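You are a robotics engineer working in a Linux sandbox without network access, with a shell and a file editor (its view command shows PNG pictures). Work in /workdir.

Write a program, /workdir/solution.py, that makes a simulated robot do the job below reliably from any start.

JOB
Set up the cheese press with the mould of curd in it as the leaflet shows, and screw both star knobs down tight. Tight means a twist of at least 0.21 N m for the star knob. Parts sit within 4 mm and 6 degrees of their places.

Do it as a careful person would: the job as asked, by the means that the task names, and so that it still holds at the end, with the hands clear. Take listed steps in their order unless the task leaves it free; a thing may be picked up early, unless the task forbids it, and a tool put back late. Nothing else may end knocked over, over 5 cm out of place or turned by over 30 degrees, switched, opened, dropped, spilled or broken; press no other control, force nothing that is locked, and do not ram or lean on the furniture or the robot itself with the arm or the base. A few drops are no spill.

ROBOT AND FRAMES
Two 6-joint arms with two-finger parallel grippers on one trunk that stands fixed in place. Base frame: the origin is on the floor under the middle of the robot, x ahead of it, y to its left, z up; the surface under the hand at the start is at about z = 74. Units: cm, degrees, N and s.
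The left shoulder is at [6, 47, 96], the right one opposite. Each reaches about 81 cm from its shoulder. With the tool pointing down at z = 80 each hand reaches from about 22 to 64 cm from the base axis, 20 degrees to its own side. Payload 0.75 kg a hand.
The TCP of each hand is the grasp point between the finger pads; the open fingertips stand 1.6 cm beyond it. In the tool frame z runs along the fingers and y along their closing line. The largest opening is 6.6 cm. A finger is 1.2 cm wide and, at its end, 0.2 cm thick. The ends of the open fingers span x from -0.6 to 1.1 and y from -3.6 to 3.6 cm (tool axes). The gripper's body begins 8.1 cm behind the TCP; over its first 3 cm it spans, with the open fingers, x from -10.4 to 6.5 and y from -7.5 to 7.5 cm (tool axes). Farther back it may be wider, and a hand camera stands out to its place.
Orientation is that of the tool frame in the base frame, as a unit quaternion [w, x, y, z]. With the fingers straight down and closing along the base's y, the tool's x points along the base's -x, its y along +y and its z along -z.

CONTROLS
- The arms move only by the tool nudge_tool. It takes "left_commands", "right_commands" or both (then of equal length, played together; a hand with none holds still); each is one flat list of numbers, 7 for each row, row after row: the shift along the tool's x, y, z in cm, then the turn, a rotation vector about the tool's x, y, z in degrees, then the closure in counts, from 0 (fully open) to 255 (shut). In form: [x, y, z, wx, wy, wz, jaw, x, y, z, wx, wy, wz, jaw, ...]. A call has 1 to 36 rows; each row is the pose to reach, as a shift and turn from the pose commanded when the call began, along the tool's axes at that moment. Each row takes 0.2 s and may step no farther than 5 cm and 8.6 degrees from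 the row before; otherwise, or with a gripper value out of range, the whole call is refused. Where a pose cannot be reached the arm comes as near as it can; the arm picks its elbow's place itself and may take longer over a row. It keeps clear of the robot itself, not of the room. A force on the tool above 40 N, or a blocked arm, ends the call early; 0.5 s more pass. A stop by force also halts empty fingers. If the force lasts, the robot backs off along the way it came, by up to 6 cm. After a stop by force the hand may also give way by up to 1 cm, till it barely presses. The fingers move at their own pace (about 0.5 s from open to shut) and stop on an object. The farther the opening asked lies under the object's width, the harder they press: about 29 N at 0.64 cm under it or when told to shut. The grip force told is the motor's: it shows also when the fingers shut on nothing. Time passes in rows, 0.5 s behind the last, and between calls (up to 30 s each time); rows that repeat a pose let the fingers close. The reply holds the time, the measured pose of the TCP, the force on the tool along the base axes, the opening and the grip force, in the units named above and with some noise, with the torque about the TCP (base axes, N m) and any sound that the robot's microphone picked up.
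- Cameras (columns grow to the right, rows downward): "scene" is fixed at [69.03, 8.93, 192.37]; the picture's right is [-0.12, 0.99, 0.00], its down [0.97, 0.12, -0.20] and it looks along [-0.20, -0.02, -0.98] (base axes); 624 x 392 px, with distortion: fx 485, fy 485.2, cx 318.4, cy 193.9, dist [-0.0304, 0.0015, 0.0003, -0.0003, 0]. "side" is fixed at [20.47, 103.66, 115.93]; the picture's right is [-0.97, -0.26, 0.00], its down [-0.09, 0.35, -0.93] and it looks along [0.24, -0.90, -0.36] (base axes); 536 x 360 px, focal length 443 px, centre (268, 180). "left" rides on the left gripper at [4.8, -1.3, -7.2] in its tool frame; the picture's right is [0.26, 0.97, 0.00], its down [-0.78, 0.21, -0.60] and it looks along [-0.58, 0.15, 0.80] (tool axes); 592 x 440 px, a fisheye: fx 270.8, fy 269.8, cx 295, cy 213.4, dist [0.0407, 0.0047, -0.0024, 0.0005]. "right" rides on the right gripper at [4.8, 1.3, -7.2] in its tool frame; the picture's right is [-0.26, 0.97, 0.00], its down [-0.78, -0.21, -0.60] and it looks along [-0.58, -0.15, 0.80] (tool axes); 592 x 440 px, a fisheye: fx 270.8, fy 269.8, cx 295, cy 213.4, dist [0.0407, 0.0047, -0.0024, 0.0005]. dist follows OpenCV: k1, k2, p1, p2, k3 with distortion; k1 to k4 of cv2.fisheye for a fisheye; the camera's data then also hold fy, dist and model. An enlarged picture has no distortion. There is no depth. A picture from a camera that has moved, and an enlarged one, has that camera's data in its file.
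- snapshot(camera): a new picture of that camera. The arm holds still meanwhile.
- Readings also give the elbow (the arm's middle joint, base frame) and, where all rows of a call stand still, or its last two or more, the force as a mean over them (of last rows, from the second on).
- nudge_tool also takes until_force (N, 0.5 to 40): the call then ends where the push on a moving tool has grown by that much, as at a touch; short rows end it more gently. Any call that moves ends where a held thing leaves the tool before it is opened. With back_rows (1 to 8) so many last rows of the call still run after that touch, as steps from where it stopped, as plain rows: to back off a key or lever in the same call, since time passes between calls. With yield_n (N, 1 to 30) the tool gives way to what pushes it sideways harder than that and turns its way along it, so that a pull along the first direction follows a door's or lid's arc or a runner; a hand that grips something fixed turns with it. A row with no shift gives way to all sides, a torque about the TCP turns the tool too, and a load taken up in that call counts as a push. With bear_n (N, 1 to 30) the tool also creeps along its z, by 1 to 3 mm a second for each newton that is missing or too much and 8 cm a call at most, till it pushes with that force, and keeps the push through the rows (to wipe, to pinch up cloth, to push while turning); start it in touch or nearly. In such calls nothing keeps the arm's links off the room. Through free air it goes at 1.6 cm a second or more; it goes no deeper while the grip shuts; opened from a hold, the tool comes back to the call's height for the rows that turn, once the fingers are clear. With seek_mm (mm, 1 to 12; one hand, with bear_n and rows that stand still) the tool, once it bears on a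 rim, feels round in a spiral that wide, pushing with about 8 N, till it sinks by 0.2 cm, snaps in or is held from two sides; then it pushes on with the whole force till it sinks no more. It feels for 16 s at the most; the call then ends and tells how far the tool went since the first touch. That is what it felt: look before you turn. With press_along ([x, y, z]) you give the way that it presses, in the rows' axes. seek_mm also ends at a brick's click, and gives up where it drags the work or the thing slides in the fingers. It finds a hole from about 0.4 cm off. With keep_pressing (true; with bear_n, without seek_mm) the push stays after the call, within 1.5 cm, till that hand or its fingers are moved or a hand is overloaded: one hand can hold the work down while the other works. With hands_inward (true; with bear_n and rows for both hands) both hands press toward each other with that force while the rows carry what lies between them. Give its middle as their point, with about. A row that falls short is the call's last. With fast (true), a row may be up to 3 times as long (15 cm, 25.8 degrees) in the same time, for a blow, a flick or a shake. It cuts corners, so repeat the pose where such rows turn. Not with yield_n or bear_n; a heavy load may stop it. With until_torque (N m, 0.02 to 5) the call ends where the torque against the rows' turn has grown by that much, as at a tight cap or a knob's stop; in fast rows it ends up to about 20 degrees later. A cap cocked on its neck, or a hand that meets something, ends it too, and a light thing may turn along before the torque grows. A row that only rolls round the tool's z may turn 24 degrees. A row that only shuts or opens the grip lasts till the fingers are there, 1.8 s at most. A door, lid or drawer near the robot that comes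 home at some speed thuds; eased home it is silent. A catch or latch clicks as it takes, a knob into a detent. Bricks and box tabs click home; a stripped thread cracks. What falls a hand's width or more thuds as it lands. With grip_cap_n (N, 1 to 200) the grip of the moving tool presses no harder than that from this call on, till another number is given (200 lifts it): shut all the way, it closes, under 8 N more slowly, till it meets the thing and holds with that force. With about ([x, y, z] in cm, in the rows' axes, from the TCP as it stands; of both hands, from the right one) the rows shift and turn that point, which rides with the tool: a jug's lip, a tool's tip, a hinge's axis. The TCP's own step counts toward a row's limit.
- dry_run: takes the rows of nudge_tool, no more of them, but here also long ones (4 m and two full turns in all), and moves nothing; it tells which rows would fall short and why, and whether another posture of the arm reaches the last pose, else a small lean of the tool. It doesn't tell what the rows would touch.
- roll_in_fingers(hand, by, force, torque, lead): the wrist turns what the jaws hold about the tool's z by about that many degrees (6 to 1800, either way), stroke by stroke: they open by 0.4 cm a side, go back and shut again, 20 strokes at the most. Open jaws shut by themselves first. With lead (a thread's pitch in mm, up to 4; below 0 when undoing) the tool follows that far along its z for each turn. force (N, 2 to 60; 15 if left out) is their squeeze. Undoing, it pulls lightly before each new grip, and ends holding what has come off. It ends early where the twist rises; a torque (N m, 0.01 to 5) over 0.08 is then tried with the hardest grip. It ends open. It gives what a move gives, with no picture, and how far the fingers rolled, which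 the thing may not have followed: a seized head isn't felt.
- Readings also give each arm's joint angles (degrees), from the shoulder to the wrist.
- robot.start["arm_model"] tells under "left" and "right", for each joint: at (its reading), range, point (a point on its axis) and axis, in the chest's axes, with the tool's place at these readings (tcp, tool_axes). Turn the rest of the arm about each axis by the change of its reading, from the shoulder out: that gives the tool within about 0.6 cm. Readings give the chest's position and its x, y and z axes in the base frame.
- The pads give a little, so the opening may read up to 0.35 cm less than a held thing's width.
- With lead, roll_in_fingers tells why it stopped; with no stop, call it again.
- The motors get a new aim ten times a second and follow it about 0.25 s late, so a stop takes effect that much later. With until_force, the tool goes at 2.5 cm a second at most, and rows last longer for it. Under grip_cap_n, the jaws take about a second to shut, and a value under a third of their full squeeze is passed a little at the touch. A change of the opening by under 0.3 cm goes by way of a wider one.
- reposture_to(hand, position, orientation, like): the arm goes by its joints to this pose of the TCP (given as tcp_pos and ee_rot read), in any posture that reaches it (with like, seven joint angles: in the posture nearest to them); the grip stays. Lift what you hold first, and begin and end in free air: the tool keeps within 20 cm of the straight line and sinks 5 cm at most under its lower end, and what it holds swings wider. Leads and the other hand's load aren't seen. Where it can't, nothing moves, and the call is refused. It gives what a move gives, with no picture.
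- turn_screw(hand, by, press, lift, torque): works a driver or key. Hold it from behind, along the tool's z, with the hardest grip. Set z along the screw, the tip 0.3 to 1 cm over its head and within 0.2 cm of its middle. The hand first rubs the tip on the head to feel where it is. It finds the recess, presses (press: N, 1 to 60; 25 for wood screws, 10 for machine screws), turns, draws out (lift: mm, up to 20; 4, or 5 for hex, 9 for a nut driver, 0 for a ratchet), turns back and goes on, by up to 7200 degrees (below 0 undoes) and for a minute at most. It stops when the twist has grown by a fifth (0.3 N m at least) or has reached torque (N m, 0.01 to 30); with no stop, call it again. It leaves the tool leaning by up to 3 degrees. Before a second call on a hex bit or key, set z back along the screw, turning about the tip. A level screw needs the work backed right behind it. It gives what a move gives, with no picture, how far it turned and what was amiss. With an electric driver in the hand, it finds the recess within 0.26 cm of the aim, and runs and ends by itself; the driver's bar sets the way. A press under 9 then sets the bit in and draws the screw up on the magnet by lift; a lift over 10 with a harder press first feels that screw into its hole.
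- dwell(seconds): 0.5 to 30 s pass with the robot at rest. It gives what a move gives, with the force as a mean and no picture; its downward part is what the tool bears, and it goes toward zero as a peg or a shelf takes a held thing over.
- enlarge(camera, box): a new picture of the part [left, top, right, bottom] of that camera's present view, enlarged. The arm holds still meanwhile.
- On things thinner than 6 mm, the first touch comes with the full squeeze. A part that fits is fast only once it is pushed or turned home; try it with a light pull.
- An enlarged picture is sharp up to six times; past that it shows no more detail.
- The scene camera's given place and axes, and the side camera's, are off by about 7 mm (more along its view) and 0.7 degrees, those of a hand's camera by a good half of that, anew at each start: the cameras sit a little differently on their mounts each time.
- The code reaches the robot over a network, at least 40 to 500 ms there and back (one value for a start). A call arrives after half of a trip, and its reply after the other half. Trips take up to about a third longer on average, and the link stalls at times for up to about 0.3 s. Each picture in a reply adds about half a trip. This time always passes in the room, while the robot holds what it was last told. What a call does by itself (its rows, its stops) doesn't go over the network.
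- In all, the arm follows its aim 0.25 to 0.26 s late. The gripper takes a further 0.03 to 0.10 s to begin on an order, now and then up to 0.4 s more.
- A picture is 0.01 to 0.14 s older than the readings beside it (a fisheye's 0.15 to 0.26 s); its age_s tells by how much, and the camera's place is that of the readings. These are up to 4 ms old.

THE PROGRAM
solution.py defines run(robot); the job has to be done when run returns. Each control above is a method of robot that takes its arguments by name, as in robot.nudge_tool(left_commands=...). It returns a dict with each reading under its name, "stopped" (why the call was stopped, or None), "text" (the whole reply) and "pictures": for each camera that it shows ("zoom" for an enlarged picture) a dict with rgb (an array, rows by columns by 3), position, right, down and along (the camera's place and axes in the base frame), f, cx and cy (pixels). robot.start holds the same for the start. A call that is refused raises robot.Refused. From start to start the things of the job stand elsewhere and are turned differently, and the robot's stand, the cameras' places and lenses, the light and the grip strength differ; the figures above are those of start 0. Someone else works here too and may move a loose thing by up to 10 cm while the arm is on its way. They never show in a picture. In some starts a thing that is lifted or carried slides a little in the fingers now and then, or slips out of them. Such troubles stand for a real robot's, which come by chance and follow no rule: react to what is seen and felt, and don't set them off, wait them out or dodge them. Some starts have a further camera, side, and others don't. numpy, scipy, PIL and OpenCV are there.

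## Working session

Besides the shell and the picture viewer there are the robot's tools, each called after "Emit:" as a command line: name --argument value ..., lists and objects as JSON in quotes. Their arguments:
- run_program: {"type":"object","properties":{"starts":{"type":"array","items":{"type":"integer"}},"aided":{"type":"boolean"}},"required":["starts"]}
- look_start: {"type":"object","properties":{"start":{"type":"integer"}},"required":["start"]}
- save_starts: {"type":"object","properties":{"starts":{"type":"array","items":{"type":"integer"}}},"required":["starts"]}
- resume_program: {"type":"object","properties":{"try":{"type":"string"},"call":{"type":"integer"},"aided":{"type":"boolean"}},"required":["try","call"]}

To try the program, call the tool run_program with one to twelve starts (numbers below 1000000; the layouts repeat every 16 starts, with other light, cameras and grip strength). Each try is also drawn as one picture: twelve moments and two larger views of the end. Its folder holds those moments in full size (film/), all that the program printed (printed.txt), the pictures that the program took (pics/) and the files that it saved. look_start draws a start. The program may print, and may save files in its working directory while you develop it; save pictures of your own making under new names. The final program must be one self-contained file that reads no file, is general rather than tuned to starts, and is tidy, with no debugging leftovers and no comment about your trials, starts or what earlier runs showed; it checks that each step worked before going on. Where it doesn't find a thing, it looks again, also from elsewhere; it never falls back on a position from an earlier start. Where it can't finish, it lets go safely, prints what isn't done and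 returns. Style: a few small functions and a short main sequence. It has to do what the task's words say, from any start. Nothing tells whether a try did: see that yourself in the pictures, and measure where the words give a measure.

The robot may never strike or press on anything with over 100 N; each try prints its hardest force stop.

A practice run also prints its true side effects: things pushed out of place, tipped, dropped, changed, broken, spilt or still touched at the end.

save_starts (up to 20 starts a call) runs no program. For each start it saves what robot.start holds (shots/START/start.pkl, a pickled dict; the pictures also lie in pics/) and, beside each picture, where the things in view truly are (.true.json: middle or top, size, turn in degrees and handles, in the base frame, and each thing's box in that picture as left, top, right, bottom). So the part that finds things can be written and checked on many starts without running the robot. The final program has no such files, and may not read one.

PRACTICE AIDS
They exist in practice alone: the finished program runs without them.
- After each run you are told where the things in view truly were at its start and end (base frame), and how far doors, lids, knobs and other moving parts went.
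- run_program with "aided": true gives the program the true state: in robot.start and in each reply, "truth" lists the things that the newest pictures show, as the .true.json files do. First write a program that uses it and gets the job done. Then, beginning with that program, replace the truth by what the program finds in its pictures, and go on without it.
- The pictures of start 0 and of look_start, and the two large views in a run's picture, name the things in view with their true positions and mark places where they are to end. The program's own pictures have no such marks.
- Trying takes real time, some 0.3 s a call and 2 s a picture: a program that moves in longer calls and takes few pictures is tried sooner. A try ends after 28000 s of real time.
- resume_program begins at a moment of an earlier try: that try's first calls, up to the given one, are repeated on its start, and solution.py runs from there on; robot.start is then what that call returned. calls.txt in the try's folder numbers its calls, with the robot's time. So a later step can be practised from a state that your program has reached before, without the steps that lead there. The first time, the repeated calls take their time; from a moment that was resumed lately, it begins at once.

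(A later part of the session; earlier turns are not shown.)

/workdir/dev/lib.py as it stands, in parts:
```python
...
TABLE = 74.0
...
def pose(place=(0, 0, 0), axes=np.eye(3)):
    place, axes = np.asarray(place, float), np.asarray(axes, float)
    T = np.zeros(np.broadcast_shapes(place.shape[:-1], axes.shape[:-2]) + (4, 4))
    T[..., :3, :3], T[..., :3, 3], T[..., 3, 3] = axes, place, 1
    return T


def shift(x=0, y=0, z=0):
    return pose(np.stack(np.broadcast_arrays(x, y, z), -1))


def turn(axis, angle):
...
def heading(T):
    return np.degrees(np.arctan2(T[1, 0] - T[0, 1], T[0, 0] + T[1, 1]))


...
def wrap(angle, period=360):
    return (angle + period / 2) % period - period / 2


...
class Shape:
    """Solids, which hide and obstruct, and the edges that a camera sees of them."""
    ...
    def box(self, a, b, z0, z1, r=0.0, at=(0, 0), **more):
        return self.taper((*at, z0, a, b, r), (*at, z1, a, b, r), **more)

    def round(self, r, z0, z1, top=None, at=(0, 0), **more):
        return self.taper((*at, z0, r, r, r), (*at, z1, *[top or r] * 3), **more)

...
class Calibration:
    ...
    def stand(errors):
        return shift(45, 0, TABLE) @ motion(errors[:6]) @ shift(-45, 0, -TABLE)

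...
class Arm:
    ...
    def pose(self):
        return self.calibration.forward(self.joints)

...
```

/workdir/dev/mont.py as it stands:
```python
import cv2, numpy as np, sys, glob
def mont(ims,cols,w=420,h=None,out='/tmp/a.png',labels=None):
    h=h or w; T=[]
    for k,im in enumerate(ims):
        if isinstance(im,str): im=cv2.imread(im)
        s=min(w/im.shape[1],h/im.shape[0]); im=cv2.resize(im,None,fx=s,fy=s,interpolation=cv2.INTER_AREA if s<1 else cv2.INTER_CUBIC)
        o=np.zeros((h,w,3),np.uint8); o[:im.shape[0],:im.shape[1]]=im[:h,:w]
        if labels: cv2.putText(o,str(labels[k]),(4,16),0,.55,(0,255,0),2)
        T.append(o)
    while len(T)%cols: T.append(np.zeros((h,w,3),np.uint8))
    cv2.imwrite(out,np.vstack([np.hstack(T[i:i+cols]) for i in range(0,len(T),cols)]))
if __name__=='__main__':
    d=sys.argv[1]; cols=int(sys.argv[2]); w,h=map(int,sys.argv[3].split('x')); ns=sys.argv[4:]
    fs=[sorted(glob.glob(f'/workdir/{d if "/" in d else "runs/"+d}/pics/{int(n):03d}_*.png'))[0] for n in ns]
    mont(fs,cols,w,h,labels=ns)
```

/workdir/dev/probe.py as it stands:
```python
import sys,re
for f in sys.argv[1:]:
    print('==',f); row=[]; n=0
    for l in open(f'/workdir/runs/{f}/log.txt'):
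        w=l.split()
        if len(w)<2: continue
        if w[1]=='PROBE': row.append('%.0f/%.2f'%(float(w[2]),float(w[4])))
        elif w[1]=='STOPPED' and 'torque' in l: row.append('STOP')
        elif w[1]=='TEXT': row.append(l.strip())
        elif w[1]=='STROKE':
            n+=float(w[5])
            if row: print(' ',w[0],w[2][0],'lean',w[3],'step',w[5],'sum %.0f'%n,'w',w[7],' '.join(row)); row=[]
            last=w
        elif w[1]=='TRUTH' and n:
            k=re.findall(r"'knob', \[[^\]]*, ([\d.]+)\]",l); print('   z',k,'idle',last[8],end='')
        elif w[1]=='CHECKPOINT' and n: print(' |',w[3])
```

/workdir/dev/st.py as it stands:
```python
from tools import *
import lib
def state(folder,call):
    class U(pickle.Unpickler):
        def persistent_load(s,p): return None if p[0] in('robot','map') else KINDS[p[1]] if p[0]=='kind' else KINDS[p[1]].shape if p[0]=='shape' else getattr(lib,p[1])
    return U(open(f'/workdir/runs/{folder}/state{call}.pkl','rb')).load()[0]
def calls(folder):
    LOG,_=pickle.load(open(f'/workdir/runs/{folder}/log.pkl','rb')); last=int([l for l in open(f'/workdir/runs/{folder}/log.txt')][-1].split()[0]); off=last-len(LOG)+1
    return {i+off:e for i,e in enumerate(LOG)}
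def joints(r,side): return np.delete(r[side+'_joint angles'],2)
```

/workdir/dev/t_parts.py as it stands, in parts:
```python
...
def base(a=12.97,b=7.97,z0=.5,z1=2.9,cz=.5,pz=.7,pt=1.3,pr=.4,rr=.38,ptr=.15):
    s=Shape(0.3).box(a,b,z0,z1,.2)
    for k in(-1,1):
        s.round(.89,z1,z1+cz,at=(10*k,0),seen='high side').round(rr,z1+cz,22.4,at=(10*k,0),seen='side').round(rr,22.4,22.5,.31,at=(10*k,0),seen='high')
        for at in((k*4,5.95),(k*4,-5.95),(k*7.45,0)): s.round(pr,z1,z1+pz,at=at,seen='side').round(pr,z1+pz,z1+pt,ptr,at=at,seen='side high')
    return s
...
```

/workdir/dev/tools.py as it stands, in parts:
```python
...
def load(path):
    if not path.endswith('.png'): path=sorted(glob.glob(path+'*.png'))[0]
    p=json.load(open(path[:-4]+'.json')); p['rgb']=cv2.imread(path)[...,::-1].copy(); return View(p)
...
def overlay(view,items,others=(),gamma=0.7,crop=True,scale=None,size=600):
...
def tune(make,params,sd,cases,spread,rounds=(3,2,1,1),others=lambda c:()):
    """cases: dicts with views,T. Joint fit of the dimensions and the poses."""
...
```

```bash
cd /workdir/dev && for s in 12 10 13 6 14; do echo == $s; grep -e STROKE -e CHECKPOINT -e STOPPED ../runs/021_start$s/log.txt | awk '{ if ($2=="STROKE") { if (side!=$3 || brk) printf "\n%s %s lean%.0f sw%s:", $1,$3,$4,$5; brk=0; side=$3; printf " %.2f", $9 } else if ($2=="STOPPED") printf " S"; else brk=1 }' | cut -c1-260 | tail -n +2; echo; done; python3 probe.py 021_start12 | cut -c1-260 | head -12
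```

```text
== 12
496 right lean0 sw92: 0.03 0.02 0.06 0.05 0.06 0.03 0.05 0.07 0.07 0.06 0.05 0.07 0.10 0.07 0.09 0.08 0.10 0.10 0.03 0.10 0.07 0.09 0.07 0.08 0.06 0.09 0.08 0.10 0.09 0.08 0.07 0.13 0.03 0.08 0.08 0.11 0.04 S
671 right lean0 sw92: 0.56 0.35 S 0.51 S
705 right lean0 sw92: 0.51 0.38 S 0.52 S
751 right lean0 sw92: 0.30 S 0.64 S 0.48 S 0.40 S 0.57 0.37 S 0.50 S 0.32 S 0.59 S 0.44 S 0.28

== 10
590 left lean25 sw32: 0.10 0.12 0.07 0.07 0.11 0.09 0.11 0.05 0.04 0.12 0.10 0.09 0.09 0.12 0.10 0.08 0.10 0.08 0.11 0.12 0.06 0.09 0.09 0.05 0.11 0.08 0.12 0.11
710 right lean15 sw62: 0.11 0.07 0.05 0.08 0.07 0.09 0.08 0.10 0.07 0.08 0.10 0.09 0.07 0.05
783 left lean25 sw32: 0.05 0.08 0.09 0.03 0.05 0.06
823 right lean10 sw62: 0.05 0.07 0.08
844 left lean20 sw32: 0.13 0.14 0.20 0.56 S 0.53
874 right lean10 sw62: 0.35 S 0.56
900 left lean20 sw32: 0.49 S 0.55 S
935 right lean10 sw62: 0.58
953 left lean20 sw32: 0.42 S 0.38 S 0.49 S 0.44 S 0.09 0.55 S
1057 right lean10 sw62: 0.42 S 0.30 S 0.50 S 0.24 S 0.51

== 13
632 right lean55 sw32: 0.12 0.14 0.14 0.11 0.16 0.13 0.13 0.15 0.14 0.12 0.14 0.14 0.14 0.15 0.15 0.20 0.10 0.10 0.11 0.12 0.16 0.14 0.17 0.14 0.11 0.10 0.13 0.04 0.03 0.07 0.06 0.04 0.04 0.05 0.06 0.03
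792 right lean55 sw32: 0.16 0.18 0.12 0.14 0.15 0.12 0.08 0.07
840 right lean55 sw32: 0.15 0.22 0.21 0.15 S 0.58 S 0.15 S 0.52 S
917 right lean55 sw32: 0.54 S 0.59 S
960 right lean55 sw32: 0.48 S 0.51 S 0.24 S 0.65 S 0.12 S 0.57 S 0.49 S 0.40 S 0.45 S 0.36

== 6
448 right lean0 sw92: 0.04 0.03 0.04 0.02 0.05 0.05 0.03 0.08 0.07 0.06 -0.02 0.12 0.07 0.11 0.09 0.06 0.04 0.09 0.08 0.07 0.05 0.08 0.10 0.07 0.08 0.07 0.09 0.09 0.09 0.13 0.09 0.10 0.06 0.11 0.07 0.08 0.07
612 right lean0 sw92: 0.03 0.02 0.10 0.09 0.05 0.10 0.09 0.10
662 right lean0 sw92: 0.15 S 0.70 0.18 0.18 0.47 S 0.65

== 14
697 left lean20 sw32: 0.08 0.07 0.04 0.03 0.09 0.06 0.06 0.08 0.04 0.08 0.08 0.09 0.07 0.08 0.07 0.08 0.07 0.08 0.06 0.12 0.08 0.02 0.09 0.05 0.05 0.08 0.08
815 right lean45 sw32: 0.15 0.13 0.10 0.10 0.15 0.11 0.13 0.13 0.11 0.08 0.14 0.10 0.07 0.08 0.12 0.08 0.11 0.07 0.11 0.09 0.07 0.12 0.07 0.10 0.16 0.08 0.15
938 left lean20 sw32: 0.06 -0.02 0.11 0.06 0.06 0.09
977 right lean45 sw32: 0.09 0.10 0.12 0.09 0.10 0.11
1013 left lean15 sw32: 0.09 0.10 0.16 0.13 S 0.59
1054 right lean45 sw32: 0.17 0.21 0.53 S 0.70

== 021_start12
   z ['96.6'] idle 0.04   z ['96.6'] idle 0.04 | round
  671 r lean 0.0 step 97.27 sum 3342 w 3.07 STOP -0/0.37 -3/0.39 -5/0.42 -8/0.42 -10/0.34 -13/0.33 -16/0.21 -18/0.31 -20/0.39 -22/0.46 -25/0.56
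  689 r lean 20.0 step 23.77 sum 3420 w 3.1 STOP 38/0.35 35/0.51
   z ['96.6'] idle 0.51   z ['96.6'] idle 0.51 | round
  705 r lean 0.0 step 121.08 sum 3541 w 3.16 STOP -67/0.46 -70/0.48 -72/0.51
  722 r lean 20.0 step 2.17 sum 3595 w 3.1 STOP 57/0.52
   z ['96.6'] idle 0.52   z ['96.6'] idle 0.52 | more
  751 r lean 0.0 step 40.6 sum 3636 w 3.14 STOP 41/0.38 38/0.34 36/0.32 32/0.22 30/0.28 28/0.37 26/0.51 24/0.59 21/0.54 19/0.54 16/0.50 14/0.45 11/0.42 8/0.41 6/0.33 3/0.30
  772 r lean 0.0 step 45.74 sum 3682 w 3.1 STOP 54/0.41 52/0.56 50/0.68 47/0.56 45/0.52 42/0.52 40/0.44 37/0.46 34/0.41 32/0.35 29/0.31 26/0.21 24/0.29 22/0.44 20/0.55 17/0.64
  793 r lean 0.0 step 38.67 sum 3720 w 3.18 STOP 76/0.52 74/0.54 71/0.56 69/0.49 66/0.43 63/0.42 61/0.39 58/0.33 56/0.35 53/0.20 51/0.34 49/0.45 46/0.57 44/0.62 42/0.55 39/0.48
  814 r lean 0.0 step 40.73 sum 3761 w 3.15 STOP 36/0.46 33/0.44 30/0.37 28/0.34 25/0.34 23/0.29 20/0.32 18/0.35 16/0.50 14/0.60 11/0.57 9/0.55 6/0.50 3/0.52 1/0.44 -2/0.40
```

```bash
cd /workdir/dev && cat > peaks.py <<'E'
from st import *
for f in sys.argv[1:]:
    C=calls(f); P=[l.split() for l in open(f'/workdir/runs/{f}/log.txt') if ' PROBE ' in l]
    F={s:max(r.get(s+'_finger_force',0) for _,_,r in C.values()) for s in('left','right')}
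    print(f,F,'probes',len(P),'max',np.percentile([float(p[4]) for p in P],[10,50,90,100]) if P else '')
E
python3 peaks.py 021_start{1,6,9,10,12,13,14,15} 020_start{4,5,8}; python3 probe.py 020_start4 020_start5 020_start8 021_start6 021_start14 | grep -v '^   z.*round$' | cut -c1-250 | head -30
```

```text
021_start1 {'left': 32.7, 'right': 32.6} probes 0 max 
021_start6 {'left': 33.6, 'right': 34.1} probes 4 max [0.308 0.57  0.685 0.7  ]
021_start9 {'left': 33.6, 'right': 33.8} probes 0 max 
021_start10 {'left': 26.7, 'right': 26.8} probes 135 max [0.21 0.39 0.54 0.62]
021_start12 {'left': 24.5, 'right': 24.7} probes 159 max [0.29 0.44 0.56 0.68]
021_start13 {'left': 22.6, 'right': 22.8} probes 152 max [0.191 0.4   0.56  0.65 ]
021_start14 {'left': 33.6, 'right': 33.8} probes 9 max [0.21  0.32  0.612 0.7  ]
021_start15 {'left': 34.0, 'right': 33.8} probes 0 max 
020_start4 {'left': 25.6, 'right': 25.8} probes 0 max 
020_start5 {'left': 20.6, 'right': 20.9} probes 0 max 
020_start8 {'left': 33.6, 'right': 33.6} probes 0 max 
== 020_start4
  624 r lean 92 step 21.74 sum 613 w -0.17 STOP
  680 r lean 62 step 21.41 sum 678 w -0.15 STOP
== 020_start5
== 020_start8
== 021_start6
  669 r lean 0.0 step 75.94 sum 4217 w 3.08 STOP 13/0.23 12/0.70
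  695 r lean 25.0 step 4.65 sum 4399 w 3.09 STOP 57/0.49 55/0.65
== 021_start14
  1038 l lean 15.0 step 39.62 sum 4184 w 3.1 STOP -25/0.13 -27/0.35 -30/0.32 -32/0.27 -35/0.23 -37/0.23 -39/0.39 -41/0.59
  1069 r lean 45.0 step 2.88 sum 4366 w 3.08 STOP 72/0.70
```

```bash
cd /workdir/dev && cat > standchk.py <<'E'
from st import *
for f in sys.argv[1:]:
    C=calls(f); S=sorted(int(p.split('state')[-1][:-4]) for p in glob.glob(f'/workdir/runs/{f}/state*.pkl'))
    tb=[t for t in C[0][2]['truth'] if t['name']=='base' or t['name'].endswith('base')][0]['centre']; out=[]
    for c in (S[0],S[3]):
        room=state(f,c); b=room.base.pose
        out+=[(inv(a.calibration.stand(a.calibration.errors))@b)[:2,3]-tb[:2] for a in room.arms]
    print(f,'map off',b[:2,3]-tb[:2],*np.round(out,1))
E
python3 standchk.py 021_start{1,6,9,10,12,13,14,15}; python3 - <<'E'
import cv2,numpy as np
a=cv2.imread('/workdir/runs/021_start1/film/00_0s.png'); print(a.shape)
b=cv2.imread('/workdir/start0/pics/000_side.png')
import glob
c=cv2.imread(glob.glob('/workdir/shots/1/pics/*scene.png')[0])
h=500; r=lambda i: cv2.resize(i,(int(i.shape[1]*h/i.shape[0]),h))
cv2.imwrite('/tmp/a.png',np.hstack([r(a),r(c)]))
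E
```

```text
021_start1 map off [-1.499 -0.525] [-0.7 -0.8] [ 0.4 -0.4] [-0.7 -1. ] [ 0.2 -0.5]
021_start6 map off [0.172 0.354] [0.1 0.3] [0.2 0.1] [ 0.5 -0.3] [0.  0.1]
021_start9 map off [-1.583  0.713] [ 0.1 -0. ] [-1.4  1.2] [0.7 0.2] [-1.7  1. ]
021_start10 map off [-1.63  -0.353] [-0.9 -0.1] [-0.5  0.2] [-1.1 -0.1] [-0.5  0.3]
021_start12 map off [ 1.08  -0.864] [0.2 0.3] [ 0.6 -0.1] [0.  0.4] [ 0.4 -0.1]
021_start13 map off [-0.217 -0.904] [-0.7 -0.6] [1.1 0.1] [-0.7 -0.5] [ 1.4 -0.2]
021_start14 map off [ 0.234 -1.017] [-0.  -0.1] [ 0.  -0.2] [-0.  -0.2] [-0.  -0.2]
021_start15 map off [-1.933 -0.474] [ 0.3 -0.3] [-0.7  0.4] [ 0.7 -0.1] [-0.7  0.4]
(400, 640, 3)
```

View /tmp/a.png

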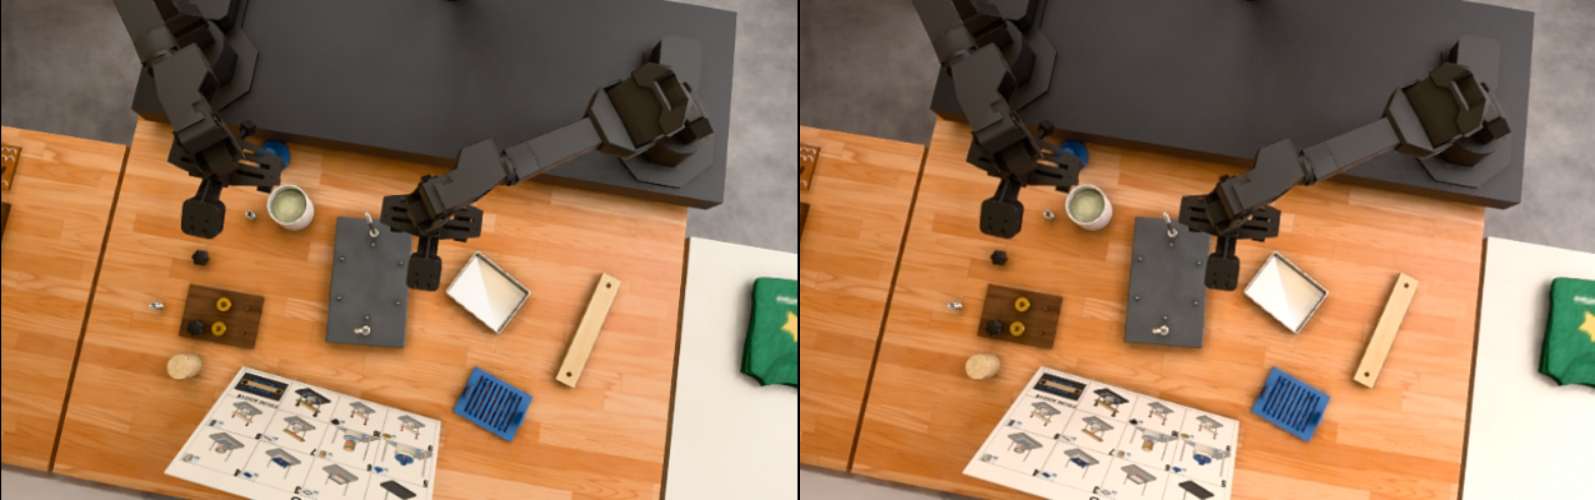

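```bash
cd /workdir/dev && sed -n 60,200p tools.py | head -30; cat tr.py; cat > t_stand.py <<'E'
from st import *
ims=[]
for f in sys.argv[1:]:
    C=calls(f); S=sorted(int(p.split('state')[-1][:-4]) for p in glob.glob(f'/workdir/runs/{f}/state*.pkl'))
    tb=[t for t in C[0][2]['truth'] if t['name'].endswith('base')][0]; room=state(f,S[0]); b=room.base.pose
    true=shift(*tb['centre'][:2],TABLE)@turn('z',heading(b)+wrap(tb['yaw']-heading(b),180))
    v=load(glob.glob(f'/workdir/runs/{f}/pics/000_scene')[0] if 0 else f'/workdir/runs/{f}/pics/000_scene.png'); v.pose=room.scene.pose
    sh=Shape(1.0).box(9,70,0,9.5,at=(9,0)); T=b@inv(true)@shift(z=TABLE)
    ims.append(overlay(v,[(sh,T)],crop=False,size=1200)[:380])
cv2.imwrite('/tmp/a.png',np.vstack(ims))
E
ls ../runs/021_start1/pics | head -3; python3 t_stand.py 021_start{1,9,12}
```

```text
NAMES={'press base':'base','cheese mould':'mould','brass washer':'washer'}
def true_things(s):
    out=[]
    for t in truth(s):
        n=NAMES.get(t['name'],t['name'])
        if n in KINDS:
            T=shift(*t['centre'][:2],round(t['centre'][2]-t['size'][2]/2,1))@turn('z',t['yaw']); T[2,3]=74 if T[2,3]<74.2 else T[2,3]
            out.append(Thing(KINDS[n],T@turn('z',90)@shift(-9.65) if n=='leaflet' else T))
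    return out
import json,glob,pickle, numpy as np
def truth(s):
    T={}
    for f in glob.glob(f'/workdir/shots/{s}/pics/*.true.json'):
        for t in json.load(open(f))['things']:
            T[(t['name'],tuple(t['centre']))]=t
    return [T[k] for k in sorted(T)]
def start(s): return pickle.load(open(f'/workdir/shots/{s}/start.pkl','rb'))
000_left.json
000_left.png
000_right.json
```

View /tmp/a.png

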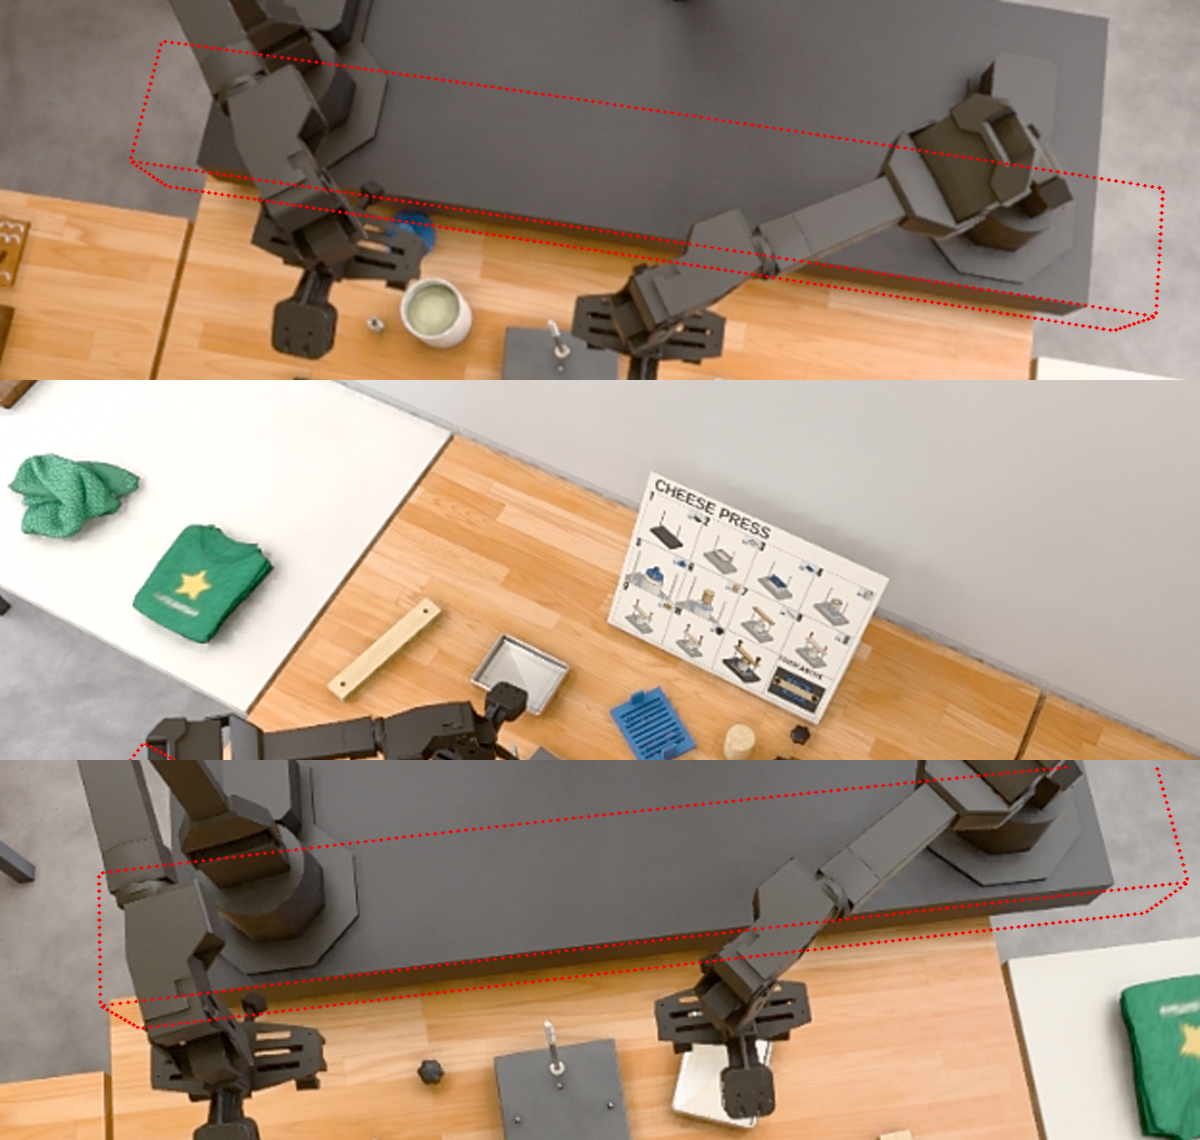

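```bash
cd /workdir/dev && cat > t_stand.py <<'E'
from st import *
ims=[]; cases=[]
for f in sys.argv[1:]:
    C=calls(f); S=sorted(int(p.split('state')[-1][:-4]) for p in glob.glob(f'/workdir/runs/{f}/state*.pkl'))
    tb=[t for t in C[0][2]['truth'] if t['name'].endswith('base')][0]; room=state(f,S[0]); b=room.base.pose
    true=shift(*tb['centre'][:2],TABLE)@turn('z',heading(b)+wrap(tb['yaw']-heading(b),180))
    v=load(f'/workdir/runs/{f}/pics/000_scene.png'); v.pose=room.scene.pose; print(f,v.pose[:3,3])
    T=b@inv(true)@shift(z=TABLE); cases.append(dict(views=[v],T=T))
mk=lambda x,top,low,w: Shape(1.0).box(20,w,low,top,at=(x-20,0))
p=tune(mk,dict(x=17,top=9.4,low=5.4,w=60),{'*':1.},cases,[.1,.1,0,0,0,.3],rounds=(2,2,1,1))
for c in cases[:3]: ims.append(overlay(c['views'][0],[(mk(**p),c['T'])],crop=False,size=1000)[:330])
cv2.imwrite('/tmp/a.png',np.vstack(ims))
E
python3 t_stand.py 021_start{1,12,10,6,9,13,14,15}
```

```text
021_start1 [ 50.641   2.789 189.468]
021_start12 [ 61.935 -12.72  187.848]
021_start10 [ 19.113  10.73  187.302]
021_start6 [ 68.483  -9.851 192.009]
021_start9 [ -1.681 -28.175 230.305]
021_start13 [ 27.379  -0.24  186.966]
021_start14 [ 66.368 -11.983 187.945]
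021_start15 [ 49.02    3.714 188.365]
match 0.71 x=18.671(0.040) top=13.482(0.056) low=13.271(0.075) w=58.168(0.038)
```

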